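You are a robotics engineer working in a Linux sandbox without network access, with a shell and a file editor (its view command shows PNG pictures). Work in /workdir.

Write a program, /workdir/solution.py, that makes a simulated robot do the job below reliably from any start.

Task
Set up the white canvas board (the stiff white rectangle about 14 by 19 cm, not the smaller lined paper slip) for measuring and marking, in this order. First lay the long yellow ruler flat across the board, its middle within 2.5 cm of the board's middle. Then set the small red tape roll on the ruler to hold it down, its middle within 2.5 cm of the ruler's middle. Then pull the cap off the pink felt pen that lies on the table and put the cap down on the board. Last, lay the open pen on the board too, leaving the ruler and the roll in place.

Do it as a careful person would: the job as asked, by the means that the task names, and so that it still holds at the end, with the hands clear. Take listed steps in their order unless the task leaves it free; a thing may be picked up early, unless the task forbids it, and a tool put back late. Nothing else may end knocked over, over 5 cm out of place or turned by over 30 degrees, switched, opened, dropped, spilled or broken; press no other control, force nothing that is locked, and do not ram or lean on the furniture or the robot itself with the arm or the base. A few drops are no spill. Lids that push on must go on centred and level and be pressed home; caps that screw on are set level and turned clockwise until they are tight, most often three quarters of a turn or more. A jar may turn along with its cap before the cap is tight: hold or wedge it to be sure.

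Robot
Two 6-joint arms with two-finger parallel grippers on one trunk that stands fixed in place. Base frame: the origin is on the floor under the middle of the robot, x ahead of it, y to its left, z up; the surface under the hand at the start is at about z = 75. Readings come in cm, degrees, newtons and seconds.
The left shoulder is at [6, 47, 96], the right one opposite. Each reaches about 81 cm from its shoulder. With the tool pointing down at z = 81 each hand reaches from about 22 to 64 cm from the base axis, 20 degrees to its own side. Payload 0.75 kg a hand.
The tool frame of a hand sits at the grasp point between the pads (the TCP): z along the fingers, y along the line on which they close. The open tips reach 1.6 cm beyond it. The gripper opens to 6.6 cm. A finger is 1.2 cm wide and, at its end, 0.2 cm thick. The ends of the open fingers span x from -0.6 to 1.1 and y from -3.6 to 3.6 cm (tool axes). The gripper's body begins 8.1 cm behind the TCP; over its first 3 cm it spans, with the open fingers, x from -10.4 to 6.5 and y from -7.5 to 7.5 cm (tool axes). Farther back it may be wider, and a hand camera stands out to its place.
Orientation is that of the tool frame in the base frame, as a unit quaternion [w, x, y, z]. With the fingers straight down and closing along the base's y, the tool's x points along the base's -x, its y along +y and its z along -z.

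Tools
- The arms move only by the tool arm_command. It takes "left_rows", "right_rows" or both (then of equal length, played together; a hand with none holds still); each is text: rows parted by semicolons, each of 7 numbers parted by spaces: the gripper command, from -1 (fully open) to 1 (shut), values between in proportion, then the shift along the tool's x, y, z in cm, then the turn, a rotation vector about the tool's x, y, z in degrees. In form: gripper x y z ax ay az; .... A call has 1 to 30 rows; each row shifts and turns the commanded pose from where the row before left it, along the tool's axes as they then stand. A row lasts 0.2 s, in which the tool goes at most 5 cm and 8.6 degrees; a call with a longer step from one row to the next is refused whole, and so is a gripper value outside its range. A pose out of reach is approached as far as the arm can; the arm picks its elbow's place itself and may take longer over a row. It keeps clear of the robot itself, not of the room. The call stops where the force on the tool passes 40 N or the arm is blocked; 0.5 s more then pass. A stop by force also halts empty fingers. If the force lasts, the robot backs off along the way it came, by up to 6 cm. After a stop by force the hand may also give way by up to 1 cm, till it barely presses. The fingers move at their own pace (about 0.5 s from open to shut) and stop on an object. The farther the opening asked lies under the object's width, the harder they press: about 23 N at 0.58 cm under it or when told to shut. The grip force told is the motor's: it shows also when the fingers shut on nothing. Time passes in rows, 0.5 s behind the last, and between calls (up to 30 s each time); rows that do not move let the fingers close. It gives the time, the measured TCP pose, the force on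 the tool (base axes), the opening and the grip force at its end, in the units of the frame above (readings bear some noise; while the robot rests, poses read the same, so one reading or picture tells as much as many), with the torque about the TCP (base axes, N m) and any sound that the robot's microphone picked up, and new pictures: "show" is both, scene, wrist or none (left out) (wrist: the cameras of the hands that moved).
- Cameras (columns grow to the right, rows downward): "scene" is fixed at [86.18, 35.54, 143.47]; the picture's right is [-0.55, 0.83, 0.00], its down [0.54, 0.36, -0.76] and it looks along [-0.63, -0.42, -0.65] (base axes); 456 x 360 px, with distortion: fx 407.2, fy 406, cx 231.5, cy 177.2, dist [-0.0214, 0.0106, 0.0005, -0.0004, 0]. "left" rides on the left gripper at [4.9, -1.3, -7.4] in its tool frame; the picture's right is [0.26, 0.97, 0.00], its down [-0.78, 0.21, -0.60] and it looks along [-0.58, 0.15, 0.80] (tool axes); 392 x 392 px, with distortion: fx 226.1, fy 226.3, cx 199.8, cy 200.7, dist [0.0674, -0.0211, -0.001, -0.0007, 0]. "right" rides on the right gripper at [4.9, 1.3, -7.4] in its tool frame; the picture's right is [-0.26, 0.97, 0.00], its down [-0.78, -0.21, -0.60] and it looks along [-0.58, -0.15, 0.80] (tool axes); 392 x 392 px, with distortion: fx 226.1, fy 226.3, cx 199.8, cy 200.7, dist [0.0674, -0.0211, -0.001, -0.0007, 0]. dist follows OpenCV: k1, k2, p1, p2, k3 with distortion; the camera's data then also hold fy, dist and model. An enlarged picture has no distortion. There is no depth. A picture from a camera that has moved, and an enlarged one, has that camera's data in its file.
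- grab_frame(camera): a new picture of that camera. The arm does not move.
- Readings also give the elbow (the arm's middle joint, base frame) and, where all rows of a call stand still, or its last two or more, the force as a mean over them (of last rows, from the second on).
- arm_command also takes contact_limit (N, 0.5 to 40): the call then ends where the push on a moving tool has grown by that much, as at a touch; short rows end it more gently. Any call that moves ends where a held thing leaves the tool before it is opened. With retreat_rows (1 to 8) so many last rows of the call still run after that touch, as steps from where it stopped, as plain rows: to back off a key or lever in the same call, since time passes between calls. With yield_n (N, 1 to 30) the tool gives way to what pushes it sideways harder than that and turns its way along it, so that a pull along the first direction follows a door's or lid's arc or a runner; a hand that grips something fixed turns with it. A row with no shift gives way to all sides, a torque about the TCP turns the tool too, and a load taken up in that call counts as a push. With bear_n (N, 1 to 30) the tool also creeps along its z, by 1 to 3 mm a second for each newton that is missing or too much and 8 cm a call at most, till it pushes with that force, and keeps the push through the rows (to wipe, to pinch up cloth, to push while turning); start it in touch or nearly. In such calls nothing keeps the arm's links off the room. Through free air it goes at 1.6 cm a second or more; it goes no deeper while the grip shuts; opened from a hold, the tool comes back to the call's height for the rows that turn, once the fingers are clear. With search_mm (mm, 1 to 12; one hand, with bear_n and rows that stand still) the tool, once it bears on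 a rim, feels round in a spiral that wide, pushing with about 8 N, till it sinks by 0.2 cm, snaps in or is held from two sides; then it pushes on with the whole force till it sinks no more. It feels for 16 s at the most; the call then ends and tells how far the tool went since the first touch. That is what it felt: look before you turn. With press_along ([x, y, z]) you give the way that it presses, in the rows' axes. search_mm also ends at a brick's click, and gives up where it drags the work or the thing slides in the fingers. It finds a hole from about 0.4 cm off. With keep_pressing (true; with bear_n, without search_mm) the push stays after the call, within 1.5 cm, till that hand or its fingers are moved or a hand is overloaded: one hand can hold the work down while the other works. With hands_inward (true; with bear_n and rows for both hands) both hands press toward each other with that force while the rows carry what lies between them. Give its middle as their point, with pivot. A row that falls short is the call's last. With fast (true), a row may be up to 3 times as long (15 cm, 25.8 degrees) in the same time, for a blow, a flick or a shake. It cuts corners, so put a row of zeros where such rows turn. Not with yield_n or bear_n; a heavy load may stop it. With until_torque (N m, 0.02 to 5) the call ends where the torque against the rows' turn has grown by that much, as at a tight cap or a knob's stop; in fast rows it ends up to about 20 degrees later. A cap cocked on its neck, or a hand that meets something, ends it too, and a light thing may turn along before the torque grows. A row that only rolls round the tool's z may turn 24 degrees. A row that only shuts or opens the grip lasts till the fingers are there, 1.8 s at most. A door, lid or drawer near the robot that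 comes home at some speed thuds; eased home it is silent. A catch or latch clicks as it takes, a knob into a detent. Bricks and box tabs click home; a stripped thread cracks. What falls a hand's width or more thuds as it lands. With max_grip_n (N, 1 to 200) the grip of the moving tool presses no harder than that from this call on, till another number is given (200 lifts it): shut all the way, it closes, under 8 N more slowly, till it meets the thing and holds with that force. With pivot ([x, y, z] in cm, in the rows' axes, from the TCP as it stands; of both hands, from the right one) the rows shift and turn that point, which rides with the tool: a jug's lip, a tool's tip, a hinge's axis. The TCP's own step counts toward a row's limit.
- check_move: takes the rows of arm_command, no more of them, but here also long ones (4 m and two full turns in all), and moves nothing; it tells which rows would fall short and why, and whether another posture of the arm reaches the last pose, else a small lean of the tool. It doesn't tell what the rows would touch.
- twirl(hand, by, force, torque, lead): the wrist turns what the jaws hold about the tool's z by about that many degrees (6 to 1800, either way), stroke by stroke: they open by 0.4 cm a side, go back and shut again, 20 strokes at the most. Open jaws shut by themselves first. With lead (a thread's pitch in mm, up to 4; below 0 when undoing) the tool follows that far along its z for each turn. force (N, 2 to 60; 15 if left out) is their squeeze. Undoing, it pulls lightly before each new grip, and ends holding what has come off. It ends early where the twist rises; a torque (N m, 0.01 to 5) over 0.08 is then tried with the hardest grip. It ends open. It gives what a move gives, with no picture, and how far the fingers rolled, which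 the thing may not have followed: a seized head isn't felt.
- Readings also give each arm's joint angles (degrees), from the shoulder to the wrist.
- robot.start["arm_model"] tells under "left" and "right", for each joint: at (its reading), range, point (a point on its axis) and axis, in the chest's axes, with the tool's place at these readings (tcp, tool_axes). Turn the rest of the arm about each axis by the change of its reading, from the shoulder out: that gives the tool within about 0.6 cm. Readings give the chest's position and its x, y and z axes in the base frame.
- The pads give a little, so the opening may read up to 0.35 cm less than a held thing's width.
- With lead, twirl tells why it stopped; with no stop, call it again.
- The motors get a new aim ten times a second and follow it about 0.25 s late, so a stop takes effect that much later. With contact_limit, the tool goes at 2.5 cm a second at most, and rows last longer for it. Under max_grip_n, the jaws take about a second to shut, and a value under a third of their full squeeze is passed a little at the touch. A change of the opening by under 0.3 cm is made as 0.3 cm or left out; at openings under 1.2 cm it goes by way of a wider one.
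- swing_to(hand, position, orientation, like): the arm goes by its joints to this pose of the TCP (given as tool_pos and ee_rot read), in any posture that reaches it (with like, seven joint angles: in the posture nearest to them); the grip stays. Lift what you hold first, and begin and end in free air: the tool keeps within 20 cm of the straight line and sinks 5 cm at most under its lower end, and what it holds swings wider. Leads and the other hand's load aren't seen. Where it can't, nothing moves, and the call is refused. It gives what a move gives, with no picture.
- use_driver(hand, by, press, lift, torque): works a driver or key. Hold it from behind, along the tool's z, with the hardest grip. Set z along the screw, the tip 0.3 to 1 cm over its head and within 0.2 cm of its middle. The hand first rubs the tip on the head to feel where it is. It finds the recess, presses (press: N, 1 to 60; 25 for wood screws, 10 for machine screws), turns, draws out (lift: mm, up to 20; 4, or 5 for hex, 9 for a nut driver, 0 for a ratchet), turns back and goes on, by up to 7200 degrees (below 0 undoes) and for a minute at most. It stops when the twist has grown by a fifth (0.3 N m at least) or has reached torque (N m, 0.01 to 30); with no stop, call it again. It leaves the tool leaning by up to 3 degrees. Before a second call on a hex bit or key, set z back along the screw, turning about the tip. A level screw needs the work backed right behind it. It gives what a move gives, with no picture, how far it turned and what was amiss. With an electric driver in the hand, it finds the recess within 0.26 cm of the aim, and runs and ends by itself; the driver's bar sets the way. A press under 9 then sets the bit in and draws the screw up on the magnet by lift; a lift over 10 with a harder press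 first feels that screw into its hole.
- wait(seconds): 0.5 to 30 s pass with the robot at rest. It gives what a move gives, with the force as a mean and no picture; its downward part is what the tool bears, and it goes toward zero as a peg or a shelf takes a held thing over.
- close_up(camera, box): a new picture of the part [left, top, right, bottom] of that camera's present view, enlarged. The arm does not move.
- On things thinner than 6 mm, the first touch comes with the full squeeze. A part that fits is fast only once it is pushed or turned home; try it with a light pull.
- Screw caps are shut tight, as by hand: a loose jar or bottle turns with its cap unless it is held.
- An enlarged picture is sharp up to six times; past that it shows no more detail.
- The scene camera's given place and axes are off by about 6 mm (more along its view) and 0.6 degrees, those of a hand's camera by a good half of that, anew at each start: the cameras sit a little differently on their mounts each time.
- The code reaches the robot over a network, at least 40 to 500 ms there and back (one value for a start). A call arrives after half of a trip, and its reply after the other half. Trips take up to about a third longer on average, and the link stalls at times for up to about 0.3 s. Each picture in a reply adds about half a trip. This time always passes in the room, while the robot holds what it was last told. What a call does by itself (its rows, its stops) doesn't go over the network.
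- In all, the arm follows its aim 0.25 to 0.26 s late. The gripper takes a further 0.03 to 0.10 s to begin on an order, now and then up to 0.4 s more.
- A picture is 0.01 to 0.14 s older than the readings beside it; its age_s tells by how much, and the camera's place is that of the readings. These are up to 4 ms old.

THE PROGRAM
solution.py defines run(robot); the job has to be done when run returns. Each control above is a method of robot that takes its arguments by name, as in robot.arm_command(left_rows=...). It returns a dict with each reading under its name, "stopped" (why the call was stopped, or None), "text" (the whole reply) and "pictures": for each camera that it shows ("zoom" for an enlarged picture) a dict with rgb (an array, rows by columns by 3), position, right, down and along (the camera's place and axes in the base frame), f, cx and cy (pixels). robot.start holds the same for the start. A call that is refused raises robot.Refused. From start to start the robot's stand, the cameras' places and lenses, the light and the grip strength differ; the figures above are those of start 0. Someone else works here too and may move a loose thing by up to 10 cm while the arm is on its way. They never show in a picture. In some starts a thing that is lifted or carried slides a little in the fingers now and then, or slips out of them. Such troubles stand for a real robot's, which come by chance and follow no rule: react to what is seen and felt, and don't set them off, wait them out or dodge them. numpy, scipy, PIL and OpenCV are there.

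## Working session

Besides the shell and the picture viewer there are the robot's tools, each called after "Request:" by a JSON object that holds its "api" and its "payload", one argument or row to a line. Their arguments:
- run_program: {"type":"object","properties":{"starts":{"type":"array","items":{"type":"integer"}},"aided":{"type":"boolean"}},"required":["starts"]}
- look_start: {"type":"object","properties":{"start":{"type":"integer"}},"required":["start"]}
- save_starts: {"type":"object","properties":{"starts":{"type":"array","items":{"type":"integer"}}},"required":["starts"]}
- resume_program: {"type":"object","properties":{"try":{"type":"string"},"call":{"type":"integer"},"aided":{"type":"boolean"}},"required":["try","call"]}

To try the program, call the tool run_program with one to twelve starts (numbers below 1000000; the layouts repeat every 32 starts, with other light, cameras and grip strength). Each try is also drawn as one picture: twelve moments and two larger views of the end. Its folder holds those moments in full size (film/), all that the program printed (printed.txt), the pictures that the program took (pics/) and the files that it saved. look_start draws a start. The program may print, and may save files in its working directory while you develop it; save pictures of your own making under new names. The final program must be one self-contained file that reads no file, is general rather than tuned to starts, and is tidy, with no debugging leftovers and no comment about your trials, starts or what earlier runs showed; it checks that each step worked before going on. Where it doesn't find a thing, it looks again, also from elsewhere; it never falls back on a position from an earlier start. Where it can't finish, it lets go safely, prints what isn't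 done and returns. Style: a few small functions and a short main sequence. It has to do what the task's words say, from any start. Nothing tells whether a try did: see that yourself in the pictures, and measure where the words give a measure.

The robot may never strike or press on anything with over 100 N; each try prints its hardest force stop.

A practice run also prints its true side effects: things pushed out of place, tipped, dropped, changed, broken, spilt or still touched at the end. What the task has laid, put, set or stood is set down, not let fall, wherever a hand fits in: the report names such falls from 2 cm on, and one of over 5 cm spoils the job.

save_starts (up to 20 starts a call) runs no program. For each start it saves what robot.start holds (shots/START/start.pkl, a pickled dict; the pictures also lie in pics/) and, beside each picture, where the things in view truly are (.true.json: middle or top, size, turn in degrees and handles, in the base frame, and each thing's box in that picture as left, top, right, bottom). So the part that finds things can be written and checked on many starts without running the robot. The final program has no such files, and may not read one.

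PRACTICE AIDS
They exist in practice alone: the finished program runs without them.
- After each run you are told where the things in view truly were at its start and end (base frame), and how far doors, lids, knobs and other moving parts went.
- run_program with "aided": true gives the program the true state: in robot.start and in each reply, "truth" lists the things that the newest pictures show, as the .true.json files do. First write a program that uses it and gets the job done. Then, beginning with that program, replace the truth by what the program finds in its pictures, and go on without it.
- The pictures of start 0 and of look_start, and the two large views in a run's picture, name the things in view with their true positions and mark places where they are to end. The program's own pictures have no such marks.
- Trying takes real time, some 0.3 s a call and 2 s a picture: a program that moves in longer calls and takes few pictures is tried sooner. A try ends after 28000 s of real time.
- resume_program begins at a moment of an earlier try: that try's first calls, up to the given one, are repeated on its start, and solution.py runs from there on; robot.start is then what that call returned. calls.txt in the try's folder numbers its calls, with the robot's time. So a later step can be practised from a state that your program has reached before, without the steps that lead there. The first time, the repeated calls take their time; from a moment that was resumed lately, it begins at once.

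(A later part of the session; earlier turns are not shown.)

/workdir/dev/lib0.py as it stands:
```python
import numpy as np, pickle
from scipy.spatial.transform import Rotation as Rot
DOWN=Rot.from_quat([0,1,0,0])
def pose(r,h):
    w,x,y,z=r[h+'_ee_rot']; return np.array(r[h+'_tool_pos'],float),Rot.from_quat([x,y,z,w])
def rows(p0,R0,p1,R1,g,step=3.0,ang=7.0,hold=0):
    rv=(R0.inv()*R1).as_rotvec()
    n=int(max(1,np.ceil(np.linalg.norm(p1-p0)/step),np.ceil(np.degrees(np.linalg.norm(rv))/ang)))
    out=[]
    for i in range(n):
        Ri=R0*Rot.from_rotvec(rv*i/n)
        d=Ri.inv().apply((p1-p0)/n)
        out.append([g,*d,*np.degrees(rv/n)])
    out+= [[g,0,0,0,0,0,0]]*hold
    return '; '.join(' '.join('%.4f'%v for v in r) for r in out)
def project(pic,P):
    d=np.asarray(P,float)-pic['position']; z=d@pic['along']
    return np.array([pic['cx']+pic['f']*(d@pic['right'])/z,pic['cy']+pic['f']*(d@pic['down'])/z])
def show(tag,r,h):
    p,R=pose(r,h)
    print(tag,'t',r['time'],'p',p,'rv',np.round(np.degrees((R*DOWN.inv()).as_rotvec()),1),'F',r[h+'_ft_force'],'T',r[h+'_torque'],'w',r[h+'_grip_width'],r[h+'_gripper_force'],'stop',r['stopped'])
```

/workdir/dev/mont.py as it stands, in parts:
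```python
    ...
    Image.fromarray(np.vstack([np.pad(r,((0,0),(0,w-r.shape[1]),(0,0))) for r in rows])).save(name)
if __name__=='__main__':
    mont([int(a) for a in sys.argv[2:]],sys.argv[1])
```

```bash
cd /workdir; ls runs/003_start0 runs/003_start0/pics; grep -v -E '^(left_|right_|chest|time|right joints)' runs/003_start0/printed.txt | cut -c1-200 | head -80; head -5 runs/003_start0/calls.txt
```

```text
runs/003_start0:
calls.txt
film
film.png
log.pkl
pics
printed.txt
solution.py

runs/003_start0/pics:
000_left.json
000_left.png
000_right.json
000_right.png
000_scene.json
000_scene.png
001_zoom.json
001_zoom.png
002_zoom.json
002_zoom.png
003_zoom.json
003_zoom.png
004_right.json
004_right.png
037_right.json
037_right.png
037_scene.json
037_scene.png
038_right.json
038_right.png
042_right.json
042_right.png
049_right.json
049_right.png
052_right.json
052_right.png
059_right.json
059_right.png
063_right.json
063_right.png
<class 'list'> ['ruler', 'canvas board', 'paper tape roll', 'felt pen', 'roller drum', 'lined note slip', 'felt pen cap', 'rubber stamp', 'rubber roller', 'gel pen cap', 'ballpoint pen cap', 'paper bu
4.47 times; it has an f, cx and cy of its own
{'position': array([ 86.18,  35.54, 143.47]), 'right': array([-0.5505,  0.8348,  0.    ]), 'down': array([ 0.5432,  0.3582, -0.7593]), 'along': array([-0.6339, -0.418 , -0.6507]), 'f': 1818.9, 'cx': 8
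2.98 times; it has an f, cx and cy of its own
{'position': array([ 86.18,  35.54, 143.47]), 'right': array([-0.5505,  0.8348,  0.    ]), 'down': array([ 0.5432,  0.3582, -0.7593]), 'along': array([-0.6339, -0.418 , -0.6507]), 'f': 1213.5, 'cx': 4
5.93 times; it has an f, cx and cy of its own
{'position': array([ 86.18,  35.54, 143.47]), 'right': array([-0.5505,  0.8348,  0.    ]), 'down': array([ 0.5432,  0.3582, -0.7593]), 'along': array([-0.6339, -0.418 , -0.6507]), 'f': 2415.3, 'cx': -
mv t 2.4 p [ 44.66 -25.01  95.41] rv [-0.2  0.2 -0.2] F [-14.5, -6.7, -2.9] T [-0.18, 0.38, -0.05] w 6.6 0.1 stop None
still t 3.4 p [ 44.7  -25.03  95.4 ] rv [-0.2  0.1 -0.2] F [-14.6, -7.8, -1.8] T [-0.24, 0.36, -0.05] w 6.6 0.0 stop None
still t 4.3 p [ 44.73 -25.02  95.41] rv [-0.1  0.1 -0.3] F [-12.7, -6.1, -1.2] T [-0.23, 0.37, -0.07] w 6.6 0.0 stop None
still t 5.2 p [ 44.75 -25.01  95.42] rv [-0.1  0.  -0.2] F [-12.0, -5.8, -1.3] T [-0.2, 0.33, -0.04] w 6.6 0.1 stop None
x+.2 t 6.0 p [ 44.83 -24.98  95.42] rv [ 0.  -0.1 -0.2] F [1.6, 1.3, 3.7] T [-0.26, 0.39, -0.02] w 6.6 0.0 stop None
x+.2 t 6.9 p [ 44.75 -24.98  95.2 ] rv [-0.1  0.  -0.2] F [8.7, 4.2, 4.7] T [-0.25, 0.44, 0.01] w 6.6 0.1 stop None
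x+.2 t 7.8 p [ 44.53 -25.07  94.91] rv [-0.3  0.3 -0.2] F [11.4, 5.9, 4.0] T [-0.18, 0.32, 0.04] w 6.6 0.0 stop None
x+.2 t 8.7 p [ 44.39 -25.08  94.77] rv [-0.5  0.6 -0.2] F [13.1, 7.0, 3.5] T [-0.25, 0.4, 0.07] w 6.6 0.0 stop None
x-.2 t 9.6 p [ 44.38 -25.08  94.76] rv [-0.5  0.6 -0.2] F [-0.6, -0.1, -0.3] T [-0.09, 0.2, 0.04] w 6.6 0.1 stop None
x-.2 t 10.4 p [ 44.39 -25.08  94.78] rv [-0.5  0.6 -0.2] F [-8.1, -3.9, -3.7] T [0.04, 0.0, -0.02] w 6.6 0.1 stop None
x-.2 t 11.3 p [ 44.65 -25.1   94.98] rv [-0.2  0.2 -0.2] F [-13.4, -6.2, -4.8] T [0.05, -0.18, -0.03] w 6.6 0.0 stop None
x-.2 t 12.2 p [ 44.82 -25.06  95.18] rv [ 0.  -0.2 -0.2] F [-15.3, -8.1, -4.5] T [0.21, -0.38, -0.06] w 6.6 0.1 stop None
y+.2 t 13.1 p [ 44.94 -25.02  95.27] rv [ 0.1 -0.3 -0.2] F [-14.9, -9.3, -3.8] T [0.24, -0.45, 0.04] w 6.6 0.1 stop None
y+.2 t 14.0 p [ 44.92 -24.8   95.36] rv [ 0.1 -0.3 -0.2] F [-15.3, -9.6, -4.7] T [0.22, -0.41, 0.01] w 6.6 0.1 stop None
y+.2 t 14.9 p [ 44.86 -24.51  95.34] rv [ 0.1 -0.3 -0.2] F [-15.2, -10.7, -4.5] T [0.23, -0.41, 0.04] w 6.6 0.0 stop None
y+.2 t 15.7 p [ 44.88 -24.39  95.27] rv [ 0.1 -0.3 -0.2] F [-14.3, -9.9, -4.4] T [0.24, -0.41, -0.01] w 6.6 0.0 stop None
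y-.2 t 16.6 p [ 44.88 -24.38  95.3 ] rv [ 0.1 -0.2 -0.2] F [-15.6, -8.1, -4.4] T [0.24, -0.42, -0.02] w 6.6 0.0 stop None
y-.2 t 17.5 p [ 44.92 -24.43  95.31] rv [ 0.1 -0.2 -0.2] F [-6.3, -2.0, 0.2] T [0.07, -0.05, -0.09] w 6.6 0.1 stop None
y-.2 t 18.4 p [ 45.02 -24.6   95.32] rv [ 0.  -0.2 -0.2] F [5.7, 5.5, 4.9] T [-0.12, 0.22, -0.03] w 6.6 0.0 stop None
y-.2 t 19.3 p [ 45.06 -24.79  95.21] rv [ 0.  -0.1 -0.2] F [7.3, 4.7, 5.1] T [-0.18, 0.37, 0.0] w 6.6 0.1 stop None
z+.2 t 20.1 p [ 45.06 -24.78  95.14] rv [ 0.  -0.2 -0.2] F [6.1, 4.9, 5.3] T [-0.23, 0.42, -0.05] w 6.6 0.1 stop None
z+.2 t 21.0 p [ 44.99 -24.84  94.84] rv [ 0.  -0.1 -0.3] F [7.6, 4.6, 7.0] T [-0.19, 0.38, -0.07] w 6.6 0.1 stop None
z+.2 t 21.9 p [ 45.01 -24.83  94.75] rv [ 0.  -0.2 -0.3] F [5.9, 4.1, 6.0] T [-0.25, 0.39, -0.02] w 6.6 0.1 stop None
z+.2 t 22.8 p [ 45.03 -24.83  94.7 ] rv [ 0.1 -0.3 -0.3] F [4.8, 3.6, 5.3] T [-0.2, 0.37, -0.03] w 6.6 0.0 stop None
z-.2 t 23.7 p [ 45.03 -24.82  94.69] rv [ 0.1 -0.3 -0.3] F [-0.9, -0.1, 1.2] T [0.04, -0.07, -0.03] w 6.6 0.1 stop None
z-.2 t 24.6 p [ 44.95 -24.86  94.67] rv [ 0.  -0.1 -0.3] F [-11.3, -5.4, -4.1] T [0.23, -0.39, -0.04] w 6.6 0.1 stop None
z-.2 t 25.4 p [ 44.91 -24.91  94.7 ] rv [-0.1  0.1 -0.3] F [-11.1, -4.9, -4.0] T [0.24, -0.39, -0.04] w 6.6 0.1 stop None
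z-.2 t 26.3 p [ 44.89 -24.91  94.76] rv [-0.2  0.2 -0.3] F [-12.0, -6.3, -6.0] T [0.28, -0.42, -0.01] w 6.6 0.0 stop None
mv t 28.0 p [ 42.2  -19.94  82.74] rv [ 0.3 -0.5 -0.2] F [4.2, 2.1, 6.2] T [-0.22, 0.37, 0.01] w 6.6 0.1 stop None
grip t 29.1 p [ 42.17 -19.93  82.61] rv [ 0.3 -0.5 -0.2] F [3.6, 1.4, 5.1] T [-0.24, 0.4, 0.02] w 6.6 0.1 stop None
touch t 32.0 p [ 42.13 -19.92  79.78] rv [-0.1 -0.1 -0.2] F [-0.3, -1.1, -2.3] T [0.31, -0.33, -0.02] w 6.6 0.0 stop stopped in row 11 (right hand): the force on the tool changed by as much as was ask
stopped in row 11 (right hand): the force on the tool changed by as much as was asked; the commanded pose now lies on the row's line, as far along as the tool got
wait t 33.2 p [ 42.12 -19.93  79.78] rv [-0.1 -0.1 -0.2] F [4.8, 4.6, -1.7] T [0.09, -0.02, -0.02] w 6.6 0.1 stop None
still t 34.1 p [ 42.11 -19.94  79.78] rv [-0.1 -0.1 -0.2] F [4.2, 2.9, -1.8] T [0.07, -0.03, -0.04] w 6.6 0.1 stop None
z+.2 t 35.1 p [ 42.1  -19.95  79.77] rv [-0.1 -0.1 -0.2] F [5.7, 4.7, -0.6] T [-0.06, 0.21, -0.04] w 6.6 0.0 stop None
z+.2 t 36.0 p [ 42.13 -19.93  79.75] rv [-0.1 -0.2 -0.2] F [6.6, 5.1, 1.5] T [-0.21, 0.39, -0.02] w 6.6 0.0 stop None
z+.2 t 36.9 p [ 42.14 -19.93  79.67] rv [ 0.  -0.3 -0.2] F [6.8, 5.5, 2.2] T [-0.25, 0.42, -0.05] w 6.6 0.1 stop None
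z+.2 t 37.7 p [ 42.16 -19.91  79.65] rv [ 0.1 -0.5 -0.2] F [5.8, 4.6, 2.5] T [-0.24, 0.41, -0.02] w 6.6 0.1 stop None
up t 38.8 p [ 41.67 -20.27  82.88] rv [-1.   1.  -0.3] F [-2.2, -1.7, -8.8] T [0.25, -0.35, -0.05] w 6.6 0.0 stop None
grip t 40.1 p [ 41.75 -20.25  83.15] rv [-1.   1.3 -0.2] F [-2.3, -1.7, -7.7] T [0.37, -0.31, -0.02] w 0.0 16.7 stop None
touch t 41.4 p [ 41.83 -20.18  83.19] rv [-0.8  1.  -0.2] F [-0.5, -0.4, -2.0] T [0.26, -0.32, -0.05] w 0.0 17.4 stop stopped in row 3 (right hand): the force on the tool changed by as much as was ask
stopped in row 3 (right hand): the force on the tool changed by as much as was asked; the commanded pose now lies on the row's line, as far along as the tool got
wait t 42.6 p [ 41.82 -20.19  83.19] rv [-0.9  1.  -0.2] F [-0.7, -0.4, -0.9] T [0.34, -0.32, -0.01] w 0.0 17.2 stop None
still t 43.5 p [ 41.82 -20.19  83.19] rv [-0.9  1.  -0.2] F [-0.1, -0.4, -0.6] T [0.25, -0.32, -0.05] w 0.0 17.0 stop None
z+.2 t 44.5 p [ 41.82 -20.2   83.19] rv [-0.9  1.1 -0.2] F [-3.6, -3.3, 1.6] T [0.05, 0.04, -0.01] w 0.0 16.8 stop None
z+.2 t 45.4 p [ 41.82 -20.19  83.18] rv [-0.9  1.1 -0.2] F [-3.1, -2.2, 3.5] T [-0.2, 0.35, 0.02] w 0.0 17.0 stop None
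z+.2 t 46.2 p [ 41.86 -20.16  83.17] rv [-0.8  0.9 -0.2] F [-2.1, -2.7, 3.5] T [-0.22, 0.38, 0.01] w 0.0 16.3 stop None
z+.2 t 47.1 p [ 41.95 -20.1   83.1 ] rv [-0.6  0.6 -0.2] F [4.3, 2.7, 5.6] T [-0.21, 0.39, -0.03] w 0.0 16.2 stop None
up t 48.2 p [ 41.56 -20.39  86.19] rv [-1.9  2.4 -0.1] F [-2.2, -1.4, -7.6] T [0.26, -0.29, 0.0] w 0.0 16.9 stop None
grip t 49.3 p [ 41.56 -20.41  86.27] rv [-1.9  2.4 -0.1] F [2.3, -0.7, -7.2] T [0.12, -0.03, 0.02] w 4.31 0.0 stop None
touch t 50.5 p [ 41.71 -20.31  86.15] rv [-1.7  1.8 -0.2] F [9.6, 6.6, 1.9] T [-0.2, 0.41, -0.02] w 4.31 0.1 stop stopped in row 2 (right hand): the force on the tool changed by as much as was asked; 
stopped in row 2 (right hand): the force on the tool changed by as much as was asked; the commanded pose now lies on the row's line, as far along as the tool got
wait t 51.7 p [ 41.77 -20.29  86.08] rv [-1.5  1.6 -0.1] F [8.0, 6.7, 1.0] T [-0.22, 0.41, 0.0] w 4.31 0.0 stop None
still t 52.6 p [ 41.77 -20.29  86.07] rv [-1.5  1.6 -0.1] F [6.9, 6.1, 0.7] T [-0.22, 0.42, -0.08] w 4.31 0.1 stop None
z+.2 t 53.6 p [ 41.84 -20.23  86.06] rv [-1.3  1.4 -0.1] F [7.0, 5.1, 1.7] T [-0.23, 0.4, 0.02] w 4.31 0.1 stop None
z+.2 t 54.5 p [ 41.9  -20.18  86.02] rv [-1.1  1.  -0.1] F [7.4, 5.4, 2.7] T [-0.22, 0.41, 0.01] w 4.31 0.1 stop None
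z+.2 t 55.3 p [ 41.93 -20.16  85.97] rv [-1.   1.  -0.1] F [2.3, 1.8, 4.4] T [-0.23, 0.42, -0.03] w 4.31 0.0 stop None
z+.2 t 56.2 p [ 42.01 -20.11  85.94] rv [-0.9  0.8 -0.1] F [1.1, 0.7, 5.6] T [-0.23, 0.42, 0.03] w 4.31 0.1 stop None
up t 57.3 p [ 41.56 -20.25  89.01] rv [-1.9  2.4 -0.2] F [-1.8, -1.5, -9.2] T [0.19, -0.37, 0.0] w 4.31 0.0 stop None
right hand would fall short: row 1 (row 1: joint 5 at its end (1 is at the shoulder); short by 35.1 cm and 0.0 degrees; no clear posture reaches the last pose from here)
1 0.1 s close_up
2 0.4 s close_up
3 0.7 s close_up
4 2.4 s arm_command
5 3.4 s arm_command
```

```bash
cd /workdir; cat > dev/tile.py <<'E'
import sys,numpy as np,cv2
from PIL import Image
def tile(ims,cols,name,labels=None):
    H=max(i.shape[0] for i in ims);W=max(i.shape[1] for i in ims)
    out=np.zeros((H*((len(ims)+cols-1)//cols),W*cols,3),np.uint8)
    for k,i in enumerate(ims):
        if i.ndim==2:i=np.dstack([i]*3)
        i=np.ascontiguousarray(i).copy()
        if labels: cv2.putText(i,str(labels[k]),(4,14),0,0.45,(0,255,0),1)
        out[k//cols*H:k//cols*H+i.shape[0],k%cols*W:k%cols*W+i.shape[1]]=i
    Image.fromarray(out).save(name)
if __name__=='__main__':
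    fs=sys.argv[3:]
    tile([np.array(Image.open(f).convert('RGB')) for f in fs],int(sys.argv[2]),sys.argv[1],[f.split('/')[-1][:-4] for f in fs])
E
P=runs/003_start0/pics; python3 dev/tile.py dev/t.png 4 $P/00[123]_zoom.png $P/037_scene.png $P/004_right.png $P/038_right.png $P/042_right.png $P/049_right.png; cat $P/001_zoom.json; cat runs/003_start0/calls.txt | tail -3
```

```text
{"position": [86.18, 35.54, 143.47], "right": [-0.5505, 0.8348, 0.0], "down": [0.5432, 0.3582, -0.7593], "along": [-0.6339, -0.418, -0.6507], "f": 1818.9, "cx": 870.8, "cy": -48.6, "age_s": 0.103}58 56.2 s arm_command
59 57.3 s arm_command
60 57.5 s check_move
```

View /workdir/dev/t.png

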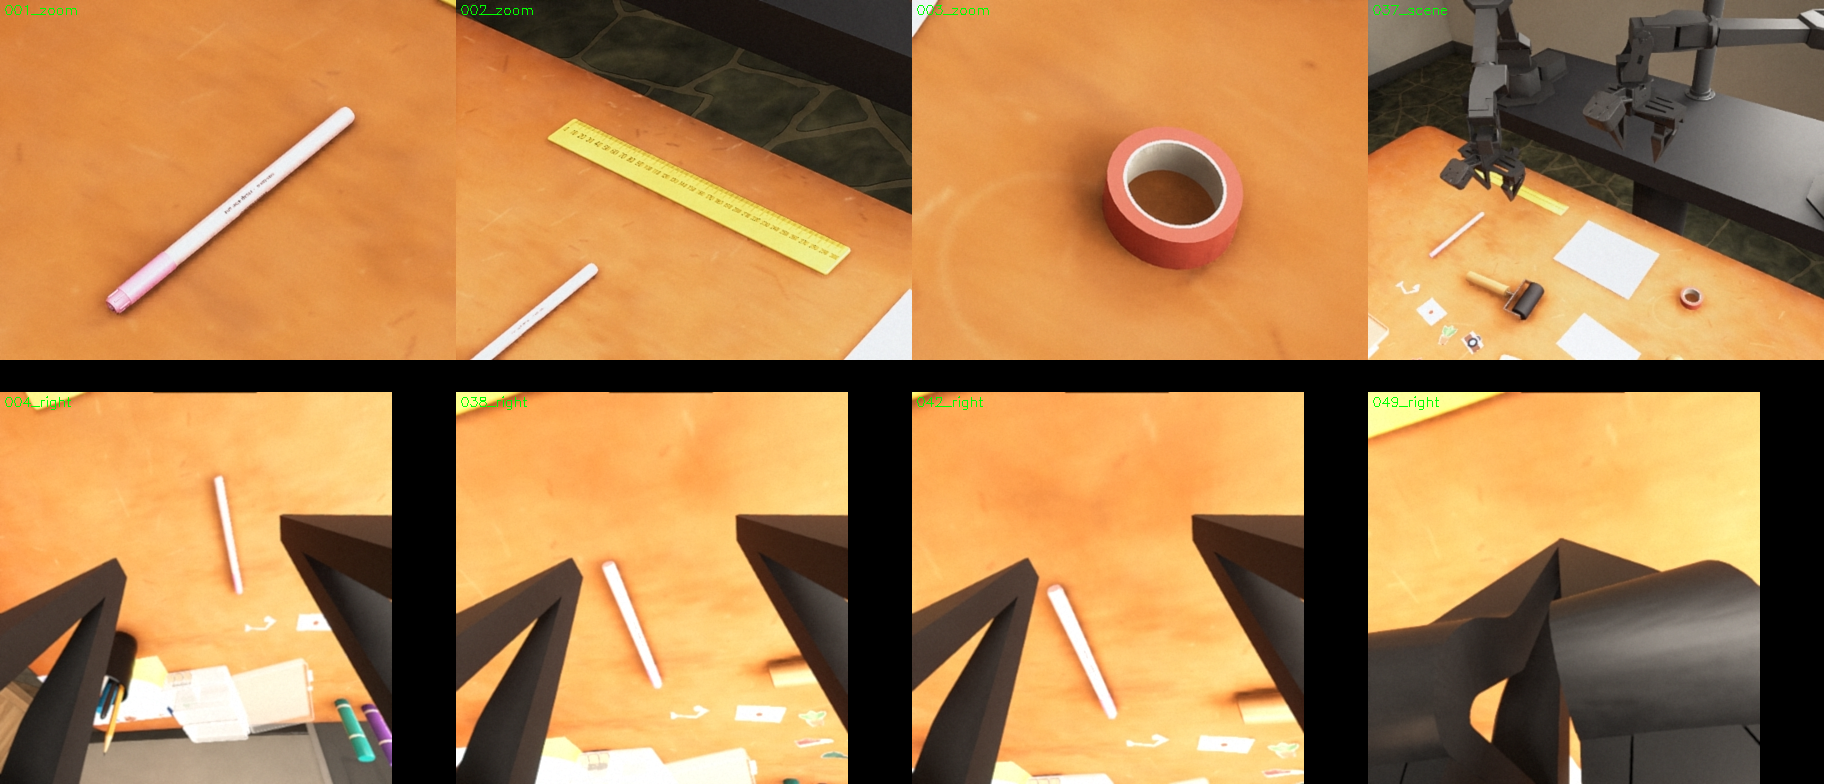

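```bash
cd /workdir; cat >> dev/lib0.py <<'E'
def orient(yaw,tilt):
    """tool -x points along yaw; fingers lean toward it by tilt"""
    return Rot.from_euler('z',yaw,degrees=True)*Rot.from_euler('y',-tilt,degrees=True)*DOWN
class Arm:
    def __init__(s,robot,h,log):
        s.robot=robot;s.h=h;s.r=robot.start;s.cp,s.cR=pose(s.r,h);s.g=-1;s.log=log
    def go(s,p,R,tag='',**k):
        p=np.array(p,float)
        rr=rows(s.cp,s.cR,p,R,s.g,hold=1).split('; ')
        for i in range(0,len(rr),30):
            s.r=s.robot.arm_command(**{s.h+'_rows':'; '.join(rr[i:i+30])},**(k if i+30>=len(rr) else {}))
        s.cp,s.cR=p,R; s.note(tag); return s.r
    def note(s,tag):
        r=s.r;h=s.h;p,R=pose(r,h)
        print(tag,'t',r['time'],'p',p,'dp',np.round(p-s.cp,2),'dr',np.round(np.degrees((R*s.cR.inv()).as_rotvec()),1),'F',r[h+'_ft_force'],'q',r[h+'_joint angles'],'w',r[h+'_grip_width'],r[h+'_gripper_force'],r['stopped'] or '')
        s.log.append((tag,h,r,s.cp,s.cR.as_matrix()))
def mosaic(robot,log,zoom=2.6):
    sc=robot.start['pictures']['scene']
    P=np.array([[x,y,75] for x in np.arange(16,66,2.) for y in np.arange(-46,36,2.)])
    uv=np.array([project(sc,p) for p in P]); uv=uv[(uv[:,0]>0)&(uv[:,0]<456)&(uv[:,1]>0)&(uv[:,1]<360)]
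    w,hh=456/zoom,360/zoom
    lo=uv.min(0);hi=uv.max(0)
    nx=int(np.ceil((hi[0]-lo[0])/w/0.9));ny=int(np.ceil((hi[1]-lo[1])/hh/0.9))
    for u in np.linspace(lo[0],max(lo[0],hi[0]-w),nx):
        for v in np.linspace(lo[1],max(lo[1],hi[1]-hh),ny):
            if ((uv[:,0]>u)&(uv[:,0]<u+w)&(uv[:,1]>v)&(uv[:,1]<v+hh)).sum()<25: continue
            z=robot.close_up(camera='scene',box=[int(u),int(v),int(u+w),int(v+hh)]); log.append(('tile','scene',z,None,None))
E
cat > solution.py <<'E'
import sys; sys.path.insert(0,'/workdir/dev')
from lib0 import *
def run(robot):
    r=robot.start; log=[('start','',r,None,None)]
    T={}
    for t in r['truth']:
        if t['name'] not in T or t['centre'][2]<77: T[t['name']]=t
    L,Rr=Arm(robot,'left',log),Arm(robot,'right',log)
    L.go([35,42,104],DOWN,'park'); Rr.go([35,-48,104],DOWN,'park',show='scene')
    mosaic(robot,log)
    def look(a,p,R,tag):
        a.go(p,R,tag,show='wrist')
        z=robot.close_up(camera=a.h,box=[70,0,330,260]); log.append((tag+'z',a.h,z,None,None))
    ru=np.array(T['ruler']['centre']); pen=np.array(T['felt pen']['centre']); bo=np.array(T['canvas board']['centre']); ro=np.array(T['paper tape roll']['centre'])
    def touch(a,tag):
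        d=a.cR.inv().apply([0,0,-1.])
        a.r=robot.arm_command(**{a.h+'_rows':'; '.join([f'{a.g} 0 0 0 0 0 0']*10)},bear_n=3,press_along=list(d),show='wrist'); a.note(tag); print(a.r['text'].split('chest axes')[1][50:])
        z=robot.close_up(camera=a.h,box=[70,0,330,260]); log.append((tag+'z',a.h,z,None,None))
        u,v=project(r['pictures']['scene'],pose(a.r,a.h)[0]-[0,0,1])
        z=robot.close_up(camera='scene',box=[int(u-38),int(v-30),int(u+38),int(v+30)]); log.append((tag+'s','scene',z,None,None))
        a.cp=pose(a.r,a.h)[0]-[0,0,0.8]
    Rr.go([ru[0]+3,-30,95],orient(90,20),'via')
    for z in (90,84,80): look(Rr,[ru[0],ru[1]-4,z],orient(90,20),'ruler')
    touch(Rr,'rtouch')
    look(Rr,[ru[0],ru[1]-4,82],orient(90,20),'rulerup')
    look(Rr,[ru[0],ru[1]-4,82],orient(90,0),'ruler0')
    look(Rr,[bo[0],bo[1]-4,82],orient(90,20),'board')
    Rr.go([pen[0]-4,pen[1],90],orient(45,20),'via')
    for z in (86,81): look(Rr,[pen[0]-4,pen[1],z],orient(0,25),'pen')
    touch(Rr,'ptouch')
    Rr.go([pen[0]-4,pen[1],90],orient(0,0),'via')
    for z in (90,84,80): look(L,[ro[0],ro[1],z],orient(0,0),'roll')
    touch(L,'ltouch')
    look(L,[ro[0],ro[1],84],orient(0,0),'rollup')
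    look(L,[bo[0],bo[1],83],orient(0,0),'lboard')
    look(L,[bo[0]+8,bo[1]-2,83],orient(-90,25),'lmeet')
    print(robot.check_move(left_rows='-1 0 0 0 0 0 170')['text'])
    print(robot.check_move(left_rows='-1 0 0 0 0 0 1')); 
    pickle.dump(log,open('log.pkl','wb'))
E
```

```text
(no output)
```

Request:
{"api": "run_program", "payload": {
  "starts": [0,2],
  "aided": true
}}

```text
start 0: the program ran to its end; ended at 57 s after 50 calls; force stops 0; side effects: none; picture: runs/004_start0/film.png
truly, at the start (base frame, cm): ruler middle [34.0, -25.0, 75.1], turned 90.0 degrees; canvas board middle [40.0, 6.0, 75.2], turned 90.0 degrees; paper tape roll middle [40.0, 25.0, 75.7], turned 90.0 degrees; felt pen middle [52.3, -25.0, 75.5], turned 90.0 degrees; roller drum middle [57.5, 0.0, 76.6], turned to 0.6 degrees (shut 0.0, open 360.0); lined note slip middle [57.5, 15.5, 75.0], its own corners [[60.7, 8.8, 75.0], [61.8, 21.5, 75.0], [54.3, 22.2, 75.0], [53.2, 9.5, 75.0]], 100% lying open; felt pen cap middle [58.5, -25.0, 75.5], turned 90.0 degrees; rubber stamp middle [56.0, 28.5, 78.9], turned 105.0 degrees; rubber roller middle [58.4, -6.6, 76.2], turned 98.0 degrees; gel pen cap middle [64.2, -44.7, 88.2], turned 172.0 degrees; ballpoint pen cap middle [65.6, -43.7, 87.6], turned 127.0 degrees; paper burnisher middle [66.5, 10.0, 75.3], turned 102.0 degrees; lamp cut-out middle [67.6, -22.6, 75.0], its own corners [[68.6, -25.3, 75.0], [68.9, -22.1, 75.0], [65.8, -21.4, 75.0], [67.1, -25.0, 75.0]], 100% lying open; permanent marker cap middle [67.0, -47.4, 87.7], turned 90.0 degrees; gel pen middle [64.8, -45.2, 82.4], turned 172.0 degrees; envelope cut-out middle [68.5, -14.6, 75.0], its own corners [[69.8, -17.3, 75.0], [70.5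, -12.2, 75.1], [67.2, -11.7, 75.1], [66.5, -16.9, 75.0]], 100% lying open
truly, at the end (base frame, cm): ruler middle [42.4, -26.0, 75.1], turned 90.0 degrees; canvas board middle [40.0, 6.0, 75.2], turned 90.0 degrees; paper tape roll middle [40.0, 25.0, 75.7], turned 90.0 degrees; felt pen middle [52.3, -25.0, 75.5], turned 90.0 degrees; roller drum middle [57.5, 0.0, 76.6], turned to 0.6 degrees (shut 0.0, open 360.0); lined note slip middle [57.5, 15.5, 75.0], its own corners [[60.7, 8.8, 75.0], [61.8, 21.5, 75.0], [54.3, 22.2, 75.0], [53.2, 9.5, 75.0]], 100% lying open; felt pen cap middle [58.5, -25.0, 75.5], turned 90.0 degrees; rubber roller middle [58.4, -6.6, 76.2], turned 98.0 degrees; paper burnisher middle [66.5, 10.0, 75.3], turned 102.0 degrees; camera cut-out middle [68.4, -3.5, 75.0], its own corners [[69.2, -5.7, 75.0], [70.1, -2.0, 75.1], [67.9, -1.4, 75.1], [67.0, -5.1, 75.0]], 100% lying open; lamp cut-out middle [67.6, -22.6, 75.0], its own corners [[68.6, -25.3, 75.0], [68.9, -22.1, 75.0], [65.8, -21.4, 75.0], [67.1, -25.0, 75.0]], 100% lying open; gel pen cap middle [64.2, -44.7, 88.2], turned 172.0 degrees; ballpoint pen cap middle [65.6, -43.7, 87.6], turned 127.0 degrees; rubber stamp middle [56.0, 28.5, 78.9], turned 105.0 degrees; plant cut-out middle [69.9, -8.5, 75.0], its own corners [[72.0, -8.4, 75.0], [71.6, -7.3, 75.0], [68.3, -7.7, 75.1], [69.1, -10.2, 75.0]], 100% lying open; felt pen cap middle [63.1, -48.4, 89.4], turned -91.0 degrees
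truly, parts that move: roller drum turns from 0 (shut) to 360 (open) degrees: 0.6 at the start, 0.6 to 0.6 on the way, 0.6 at the end; ink pad lid turns from 0 (shut) to 180 (open) degrees: 180 at the start, 180 to 180 on the way, 180 at the end; binder clip jaw turns from 0 (shut) to 35 (open) degrees: -0 at the start, -0 to -0 on the way, -0 at the end; binder clip jaw turns from 0 (shut) to 35 (open) degrees: -0 at the start, -0 to -0 on the way, -0 at the end; binder clip jaw turns from 0 (shut) to 35 (open) degrees: -0 at the start, -0 to -0 on the way, -0 at the end
[4.2, 4.0, 1.5], 'yaw': 90.0, 'tilt': 0, 'foot_top_z': [75.0, 76.5]}, {'name': 'felt pen', 'centre': [52.3, -25.0, 75.5], 'size': [0.9, 0.9, 14.6], 'yaw': 90.0, 'tilt': 90, 'foot_top_z': [75.0, 76.0]}, {'name': 'roller drum', 'centre': [57.5, 0.0, 76.6], 'moves': 'turns', 'axis': [-0.99, -0.14, 0.0], 'pivot': [57.5, 0.0, 76.6], 'now': 0.6, 'shut_open': [0.0, 360.0]}, {'name': 'lined note slip', 'centre': [57.5, 15.5, 75.0], 'corners': [[53.2, 9.5, 75.0], [60.7, 8.8, 75.0], [61.8, 21.5, 75.0], [54.3, 22.2, 75.0]], 'top_z': 75.0, 'own_corners': [[60.7, 8.8, 75.0], [61.8, 21.5, 75.0], [54.3, 22.2, 75.0], [53.2, 9.5, 75.0]], 'lies_open': 1.0}, {'name': 'felt pen cap', 'centre': [58.5, -25.0, 75.5], 'size': [1.1, 1.1, 3.4], 'yaw': 90.0, 'tilt': 90, 'foot_top_z': [75.0, 76.1]}, {'name': 'rubber roller', 'centre': [58.4, -6.6, 76.2], 'size': [14.6, 7.2, 2.3], 'yaw': 98.0, 'tilt': 1, 'foot_top_z': [75.0, 77.5]}, {'name': 'paper burnisher', 'centre': [66.5, 10.0, 75.3], 'size': [15.0, 2.2, 0.6], 'yaw': 102.0, 'tilt': 0, 'foot_top_z': [75.0, 75.6]}, {'name': 'camera cut-out', 'centre': [68.4, -3.5, 75.0], 'corners': [[67.0, -5.1, 75.0], [69.2, -5.7, 75.0], [70.1, -2.0, 75.1], [67.9, -1.4, 75.1]], 'top_z': 75.1,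 'own_corners': [[69.2, -5.7, 75.0], [70.1, -2.0, 75.1], [67.9, -1.4, 75.1], [67.0, -5.1, 75.0]], 'lies_open': 1.0}, {'name': 'lamp cut-out', 'centre': [67.6, -22.6, 75.0], 'corners': [[65.8, -21.4, 75.0], [67.1, -25.0, 75.0], [68.6, -25.3, 75.0], [67.1, -20.3, 75.1]], 'top_z': 75.1, 'own_corners': [[68.6, -25.3, 75.0], [68.9, -22.1, 75.0], [65.8, -21.4, 75.0], [67.1, -25.0, 75.0]], 'lies_open': 1.0}, {'name': 'gel pen cap', 'centre': [64.2, -44.7, 88.2], 'size': [1.0, 1.0, 3.4], 'yaw': 172.0, 'tilt': 8, 'foot_top_z': [86.5, 90.0]}, {'name': 'ballpoint pen cap', 'centre': [65.6, -43.7, 87.6], 'size': [0.9, 0.9, 3.4], 'yaw': 127.0, 'tilt': 8, 'foot_top_z': [85.9, 89.4]}, {'name': 'rubber stamp', 'centre': [56.0, 28.5, 78.9], 'size': [6.2, 3.2, 7.8], 'yaw': 105.0, 'tilt': 0, 'foot_top_z': [75.0, 82.8], 'handles': [[56.0, 28.5, 81.1]]}, {'name': 'plant cut-out', 'centre': [69.9, -8.5, 75.0], 'corners': [[68.3, -7.7, 75.1], [69.1, -10.2, 75.0], [72.0, -8.4, 75.0], [71.6, -7.3, 75.0]], 'top_z': 75.1, 'own_corners': [[72.0, -8.4, 75.0], [71.6, -7.3, 75.0], [68.3, -7.7, 75.1], [69.1, -10.2, 75.0]], 'lies_open': 1.0}, {'name': 'felt pen cap', 'centre': [63.1, -48.4, 89.4], 'size': [1.1, 1.1, 3.4], 'yaw': -91.0, 'tilt': 8, 'foot_top_z': [87.7, 91.2]}], 'pictures': {}}

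start 2: the program ran to its end; ended at 64 s after 50 calls; force stops 0; side effects: none; picture: runs/004_start2/film.png
truly, at the start (base frame, cm): ruler middle [24.0, -25.0, 75.1], turned 90.0 degrees; canvas board middle [30.0, 6.0, 75.2], turned 90.0 degrees; paper tape roll middle [30.0, 25.0, 75.7], turned 90.0 degrees; felt pen middle [42.3, -25.0, 75.5], turned 90.0 degrees; lined note slip middle [47.5, 15.5, 75.0], its own corners [[50.7, 8.8, 75.0], [51.8, 21.5, 75.0], [44.3, 22.2, 75.0], [43.2, 9.5, 75.0]], 100% lying open; ballpoint pen cap middle [55.6, -43.7, 87.6], turned 127.0 degrees; felt pen cap middle [48.5, -25.0, 75.5], turned 90.0 degrees; roller drum middle [47.5, 0.0, 76.6], turned to 0.6 degrees (shut 0.0, open 360.0); rubber stamp middle [46.0, 28.5, 78.9], turned 105.0 degrees; lamp cut-out middle [57.6, -22.6, 75.0], its own corners [[58.6, -25.3, 75.0], [58.9, -22.1, 75.0], [55.8, -21.4, 75.0], [57.1, -25.0, 75.0]], 100% lying open; paper burnisher middle [56.5, 10.0, 75.3], turned 102.0 degrees; highlighter cap middle [58.6, -46.5, 84.8], turned -121.0 degrees; paint marker cap middle [58.6, -48.5, 86.4], turned 124.0 degrees; pen cup middle [57.2, -47.4, 79.6], turned 90.0 degrees; rubber roller middle [48.4, -6.6, 76.2], turned 98.0 degrees; envelope cut-out middle [58.5, -14.6, 75.0], its own corners [[59.8, -17.3, 75.0], [60.5, -12.2, 75.1], [57.2, -11.7, 75.1], [56.5, -16.9, 75.0]], 100% lying open
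truly, at the end (base frame, cm): ruler middle [24.0, -25.0, 75.1], turned 90.0 degrees; canvas board middle [30.0, 6.0, 75.2], turned 90.0 degrees; paper tape roll middle [30.0, 25.0, 75.7], turned 90.0 degrees; felt pen middle [42.3, -25.0, 75.5], turned 90.0 degrees; roller drum middle [47.5, 0.0, 76.6], turned to 0.6 degrees (shut 0.0, open 360.0); lined note slip middle [47.5, 15.5, 75.0], its own corners [[50.7, 8.8, 75.0], [51.8, 21.5, 75.0], [44.3, 22.2, 75.0], [43.2, 9.5, 75.0]], 100% lying open; felt pen cap middle [48.5, -25.0, 75.5], turned 90.0 degrees; rubber roller middle [48.4, -6.6, 76.2], turned 98.0 degrees; camera cut-out middle [58.4, -3.5, 75.0], its own corners [[59.2, -5.7, 75.0], [60.1, -2.0, 75.1], [57.9, -1.4, 75.1], [57.0, -5.1, 75.0]], 100% lying open; lamp cut-out middle [57.6, -22.6, 75.0], its own corners [[58.6, -25.3, 75.0], [58.9, -22.1, 75.0], [55.8, -21.4, 75.0], [57.1, -25.0, 75.0]], 100% lying open; gel pen cap middle [54.2, -44.7, 88.2], turned 172.0 degrees; ballpoint pen cap middle [55.6, -43.7, 87.6], turned 127.0 degrees; rubber stamp middle [46.0, 28.5, 78.9], turned 105.0 degrees; envelope cut-out middle [58.5, -14.6, 75.0], its own corners [[59.8, -17.3, 75.0], [60.5, -12.2, 75.1], [57.2, -11.7, 75.1], [56.5, -16.9, 75.0]], 100% lying open; gel pen middle [54.8, -45.2, 82.4], turned 172.0 degrees; felt pen cap middle [53.1, -48.4, 89.4], turned -91.0 degrees
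truly, parts that move: roller drum turns from 0 (shut) to 360 (open) degrees: 0.6 at the start, 0.6 to 0.6 on the way, 0.6 at the end; ink pad lid turns from 0 (shut) to 180 (open) degrees: 180 at the start, 180 to 180 on the way, 180 at the end; binder clip jaw turns from 0 (shut) to 35 (open) degrees: -0 at the start, -0 to -0 on the way, -0 at the end
2, 4.0, 1.5], 'yaw': 90.0, 'tilt': 0, 'foot_top_z': [75.0, 76.5]}, {'name': 'felt pen', 'centre': [42.3, -25.0, 75.5], 'size': [0.9, 0.9, 14.6], 'yaw': 90.0, 'tilt': 90, 'foot_top_z': [75.0, 76.0]}, {'name': 'roller drum', 'centre': [47.5, 0.0, 76.6], 'moves': 'turns', 'axis': [-0.99, -0.14, 0.0], 'pivot': [47.5, 0.0, 76.6], 'now': 0.6, 'shut_open': [0.0, 360.0]}, {'name': 'lined note slip', 'centre': [47.5, 15.5, 75.0], 'corners': [[43.2, 9.5, 75.0], [50.7, 8.8, 75.0], [51.8, 21.5, 75.0], [44.3, 22.2, 75.0]], 'top_z': 75.0, 'own_corners': [[50.7, 8.8, 75.0], [51.8, 21.5, 75.0], [44.3, 22.2, 75.0], [43.2, 9.5, 75.0]], 'lies_open': 1.0}, {'name': 'felt pen cap', 'centre': [48.5, -25.0, 75.5], 'size': [1.1, 1.1, 3.4], 'yaw': 90.0, 'tilt': 90, 'foot_top_z': [75.0, 76.1]}, {'name': 'rubber roller', 'centre': [48.4, -6.6, 76.2], 'size': [14.6, 7.2, 2.3], 'yaw': 98.0, 'tilt': 1, 'foot_top_z': [75.0, 77.5]}, {'name': 'camera cut-out', 'centre': [58.4, -3.5, 75.0], 'corners': [[57.0, -5.1, 75.0], [59.2, -5.7, 75.0], [60.1, -2.0, 75.1], [57.9, -1.4, 75.1]], 'top_z': 75.1, 'own_corners': [[59.2, -5.7, 75.0], [60.1, -2.0, 75.1], [57.9, -1.4, 75.1], [57.0, -5.1, 75.0]], 'lies_open': 1.0}, {'name': 'lamp cut-out', 'centre': [57.6, -22.6, 75.0], 'corners': [[55.8, -21.4, 75.0], [57.1, -25.0, 75.0], [58.6, -25.3, 75.0], [57.1, -20.3, 75.1]], 'top_z': 75.1, 'own_corners': [[58.6, -25.3, 75.0], [58.9, -22.1, 75.0], [55.8, -21.4, 75.0],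 [57.1, -25.0, 75.0]], 'lies_open': 1.0}, {'name': 'gel pen cap', 'centre': [54.2, -44.7, 88.2], 'size': [1.0, 1.0, 3.4], 'yaw': 172.0, 'tilt': 8, 'foot_top_z': [86.5, 90.0]}, {'name': 'ballpoint pen cap', 'centre': [55.6, -43.7, 87.6], 'size': [0.9, 0.9, 3.4], 'yaw': 127.0, 'tilt': 8, 'foot_top_z': [85.9, 89.4]}, {'name': 'rubber stamp', 'centre': [46.0, 28.5, 78.9], 'size': [6.2, 3.2, 7.8], 'yaw': 105.0, 'tilt': 0, 'foot_top_z': [75.0, 82.8], 'handles': [[46.0, 28.5, 81.1]]}, {'name': 'envelope cut-out', 'centre': [58.5, -14.6, 75.0], 'corners': [[56.5, -16.9, 75.0], [59.8, -17.3, 75.0], [60.5, -12.2, 75.1], [57.2, -11.7, 75.1]], 'top_z': 75.1, 'own_corners': [[59.8, -17.3, 75.0], [60.5, -12.2, 75.1], [57.2, -11.7, 75.1], [56.5, -16.9, 75.0]], 'lies_open': 1.0}, {'name': 'gel pen', 'centre': [54.8, -45.2, 82.4], 'size': [0.9, 0.9, 14.0], 'yaw': 172.0, 'tilt': 8, 'foot_top_z': [75.4, 89.4]}, {'name': 'felt pen cap', 'centre': [53.1, -48.4, 89.4], 'size': [1.1, 1.1, 3.4], 'yaw': -91.0, 'tilt': 8, 'foot_top_z': [87.7, 91.2]}], 'pictures': {}}
```

```bash
cd /workdir; cut -c1-230 runs/004_start0/printed.txt | head -34; echo; grep -E 'touch|ruler|board' runs/004_start2/printed.txt | cut -c1-250 | head -14
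python3 - <<'E'
import pickle,sys
sys.path.insert(0,'dev')
from tile import tile
log=pickle.load(open('runs/004_start0/log.pkl','rb'))
ims=[];lab=[]
for tag,h,r,_,_ in log:
    if h in('left','right') and tag not in('park','via') :
        for c,p in r['pictures'].items():
            if c=='zoom': ims.append(p['rgb']);lab.append(tag)
print(len(ims),[t for t,*_ in log].count('tile'),[ (t['name'],t.get('box')) for t in log[-2][2]['truth']][:4])
import cv2
tile([cv2.resize(i,(260,260),interpolation=cv2.INTER_AREA) for i in ims],6,'dev/t.png',lab)
E
```

```text
park t 3.2 p [ 35.49  41.91 103.46] dp [ 0.49 -0.09 -0.54] dr [-0.8  0.2  0.2] F [14.2, -2.8, 3.2] q [9.3, -11.0, 0.0, 107.0, 0.8, 84.1, 9.3] w 6.6 0.0 
park t 6.1 p [ 35.18 -48.   103.83] dp [ 0.18  0.   -0.17] dr [ 0.7  0.6 -0.2] F [12.0, -0.3, 5.1] q [-2.4, -12.1, 0.0, 107.4, 0.7, 85.3, -2.3] w 6.6 0.0 
via t 11.5 p [ 36.57 -30.08  95.2 ] dp [-0.43 -0.08  0.2 ] dr [ 0.1  0.2 -0.4] F [-11.3, -5.7, -0.1] q [18.2, -2.2, 0.0, 116.3, 21.8, 61.3, -81.3] w 6.6 0.1 
ruler t 12.8 p [ 34.12 -29.08  90.63] dp [ 0.12 -0.08  0.63] dr [ 0.4 -0.8 -0.3] F [2.3, -1.0, 7.0] q [21.5, -1.6, 0.0, 125.7, 24.6, 50.1, -83.4] w 6.6 0.0 
ruler t 14.5 p [ 34.13 -28.91  84.57] dp [0.13 0.09 0.57] dr [ 0.4 -0.7 -0.1] F [3.5, -0.4, 6.5] q [21.7, 6.7, 0.0, 130.0, 30.7, 38.8, -91.6] w 6.6 0.0 
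ruler t 16.1 p [ 34.26 -28.73  80.72] dp [0.26 0.27 0.72] dr [ 0.6 -0.7 -0.2] F [3.7, -0.5, 6.0] q [21.9, 13.4, 0.0, 131.0, 36.7, 32.4, -98.9] w 6.6 0.1 
rtouch t 19.2 p [ 34.26 -28.7   79.46] dp [ 0.26  0.3  -0.54] dr [ 0.6 -0.7 -0. ] F [2.9, -0.3, 5.9] q [21.9, 15.6, 0.0, 131.3, 39.3, 30.4, -101.9] w 6.6 0.2 
0]]
rulerup t 21.1 p [ 33.59 -29.17  81.81] dp [-0.41 -0.17 -0.19] dr [-0.1  0.5  0. ] F [5.8, 3.4, -9.8] q [21.7, 10.9, 0.0, 131.4, 33.4, 35.3, -95.5] w 6.6 0.1 
ruler0 t 23.1 p [ 33.65 -29.35  82.53] dp [-0.35 -0.35  0.53] dr [ 0.5 -0.2 -0.2] F [-10.8, -7.6, 1.7] q [32.4, 11.7, 0.0, 124.6, 0.5, 43.4, -57.9] w 6.6 0.0 
board t 26.5 p [39.85  1.66 82.19] dp [-0.15 -0.34  0.19] dr [-0.3 -0.2  0.3] F [-14.3, -19.4, 0.8] q [51.1, 47.0, 0.0, 64.8, 15.0, 53.5, -46.6] w 6.6 0.1 
via t 29.8 p [ 47.95 -25.03  89.3 ] dp [-0.35 -0.03 -0.7 ] dr [-0.2  0.9  0.3] F [14.2, 8.3, -4.6] q [24.7, 18.0, 0.0, 100.9, 10.2, 43.7, -26.8] w 6.6 0.2 
pen t 32.1 p [ 48.14 -25.13  86.91] dp [-0.16 -0.13  0.91] dr [ 0.9 -0.8 -0. ] F [2.0, 0.9, 5.2] q [32.8, 19.1, 0.0, 106.6, -23.5, 33.9, 50.2] w 6.6 0.1 
pen t 33.7 p [ 48.13 -25.14  82.14] dp [-0.17 -0.14  1.14] dr [ 0.6 -0.4 -0.2] F [3.2, 2.4, 6.5] q [32.8, 25.0, 0.0, 108.1, -28.7, 27.9, 56.4] w 6.6 0.0 
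ptouch t 36.8 p [ 48.13 -25.2   80.03] dp [-0.17 -0.2  -0.97] dr [ 0.6 -0.4 -0.2] F [4.1, 3.6, 5.4] q [32.8, 27.7, 0.0, 108.6, -32.1, 25.1, 60.2] w 6.6 0.1 
0]]
via t 39.1 p [ 47.76 -24.97  90.09] dp [-0.54  0.03  0.09] dr [ 0.1 -0.2  0. ] F [-14.9, -6.6, -3.3] q [27.8, 26.8, 0.0, 82.7, 0.0, 70.3, 27.8] w 6.6 0.0 
roll t 41.6 p [39.82 25.14 90.37] dp [-0.18  0.14  0.37] dr [-0.5  0.3  0. ] F [-12.2, 8.3, 1.0] q [32.6, 14.5, 0.0, 101.5, 0.7, 63.9, 32.2] w 6.6 0.1 
roll t 43.3 p [40.12 25.02 84.84] dp [0.12 0.02 0.84] dr [-1.  -0.6  0. ] F [3.7, -3.8, 7.0] q [32.5, 19.9, 0.0, 105.5, 0.6, 53.6, 32.1] w 6.6 0.0 
roll t 44.9 p [40.46 24.84 80.85] dp [ 0.46 -0.16  0.85] dr [-0.9 -0.6  0.1] F [4.2, -2.2, 6.3] q [32.5, 25.1, 0.0, 106.3, 0.6, 47.7, 32.1] w 6.6 0.1 
ltouch t 48.0 p [40.46 24.76 79.37] dp [ 0.46 -0.24 -0.63] dr [-0.9 -0.6  0. ] F [4.5, -1.4, 6.2] q [32.6, 27.0, 0.0, 106.5, 0.6, 45.5, 32.1] w 6.6 0.1 
0]]
rollup t 49.9 p [39.36 25.41 83.15] dp [-0.64  0.41 -0.85] dr [ 0.2  1.3 -0.1] F [3.4, -3.3, -9.3] q [32.6, 21.6, 0.0, 106.7, 0.7, 52.8, 32.1] w 6.6 0.1 
lboard t 52.6 p [39.67  6.85 83.62] dp [-0.33  0.85  0.62] dr [-0.5 -0.2  0. ] F [-14.2, 18.7, 1.0] q [49.9, 41.4, 0.0, 70.0, 0.2, 68.1, 49.8] w 6.6 0.0 
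lmeet t 56.6 p [47.53  4.3  83.37] dp [-0.47  0.3   0.37] dr [-0.2 -0.1  0. ] F [-20.2, 15.1, 0.7] q [39.5, 46.5, 0.0, 64.9, 23.8, 54.4, -62.2] w 6.6 0.0 
left hand would fall short: row 1 (row 1: joint 6 at its end (1 is at the shoulder); short by 0.1 cm and 57.0 degrees; another posture of the arm reaches the last pose)
{'stopped': None, 'text': 'every row is in reach', 'every row is in reach': '', 'truth': [{'name': 'ruler', 'centre': [42.4, -26.0, 75.1], 'size': [31.2, 3.4, 0.3], 'yaw': 90.0, 'tilt': 0, 'foot_top_z': [75.0, 75.3]}, {'name': 'ca

ruler t 13.6 p [ 24.23 -29.02  90.56] dp [ 0.23 -0.02  0.56] dr [ 0.5 -1.3  0. ] F [0.5, -1.6, 7.3] q [31.6, -18.2, 0.0, 143.0, 23.7, 45.6, -74.0] w 6.61 0.1 
ruler t 15.6 p [ 24.37 -28.86  84.5 ] dp [0.37 0.14 0.5 ] dr [ 0.6 -1.2 -0.1] F [1.1, -0.1, 7.9] q [31.7, -7.0, 0.0, 148.0, 33.8, 31.4, -86.5] w 6.61 0.2 
ruler t 17.5 p [ 24.47 -28.8   80.57] dp [0.47 0.2  0.57] dr [ 0.7 -1.2  0. ] F [3.0, -0.7, 6.7] q [31.7, 2.3, 0.0, 149.7, 48.0, 23.0, -102.4] w 6.61 0.0 
rtouch t 20.9 p [ 24.41 -28.78  79.61] dp [ 0.41  0.22 -0.39] dr [ 0.7 -1.2  0.2] F [0.1, 0.5, 6.6] q [31.7, 4.7, 0.0, 149.9, 53.0, 21.4, -107.9] w 6.61 0.0 
rulerup t 23.3 p [ 23.73 -29.31  82.  ] dp [-0.27 -0.31  0.  ] dr [-0.1 -0.1 -0.1] F [6.5, 4.5, -10.7] q [31.6, -2.1, 0.0, 150.0, 39.6, 26.8, -93.3] w 6.61 0.2 
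ruler0 t 25.5 p [ 23.75 -29.41  82.5 ] dp [-0.25 -0.41  0.5 ] dr [ 0.5 -0.8  0.2] F [-6.3, -9.1, 0.9] q [44.9, 0.2, 0.0, 141.4, -0.4, 37.5, -45.0] w 6.61 0.0 
board t 29.3 p [30.    1.36 82.41] dp [ 0.   -0.64  0.41] dr [-0.3 -0.9  0.2] F [-7.6, -13.9, 1.7] q [60.3, 35.7, 0.0, 85.8, 13.6, 41.7, -38.9] w 6.61 0.0 
ptouch t 40.6 p [ 38.36 -25.1   80.48] dp [ 0.06 -0.1  -0.52] dr [ 0.4 -0.9  0.1] F [0.8, 1.3, 6.7] q [42.6, 17.4, 0.0, 127.0, -48.3, 22.9, 85.6] w 6.61 0.0 
ltouch t 53.3 p [30.41 24.61 79.43] dp [ 0.41 -0.39 -0.57] dr [-0.9 -0.7 -0.1] F [2.6, -1.9, 6.5] q [42.4, 16.6, 0.0, 125.5, 0.4, 36.9, 41.9] w 6.61 0.0 
lboard t 58.6 p [29.77  6.57 83.55] dp [-0.23  0.57  0.55] dr [-0.3 -0.2  0. ] F [-8.9, 14.7, 0.5] q [59.6, 31.4, 0.0, 88.5, -0.1, 59.6, 59.5] w 6.61 0.2 
{'stopped': None, 'text': 'every row is in reach', 'every row is in reach': '', 'truth': [{'name': 'ruler', 'centre': [24.0, -25.0, 75.1], 'size': [31.2, 3.4, 0.3], 'yaw': 90.0, 'tilt': 0, 'foot_top_z': [75.0, 75.3]}, {'name': 'canvas board', 'centre
17 6 [('ruler', None), ('canvas board', None), ('paper tape roll', None), ('felt pen', None)]
```

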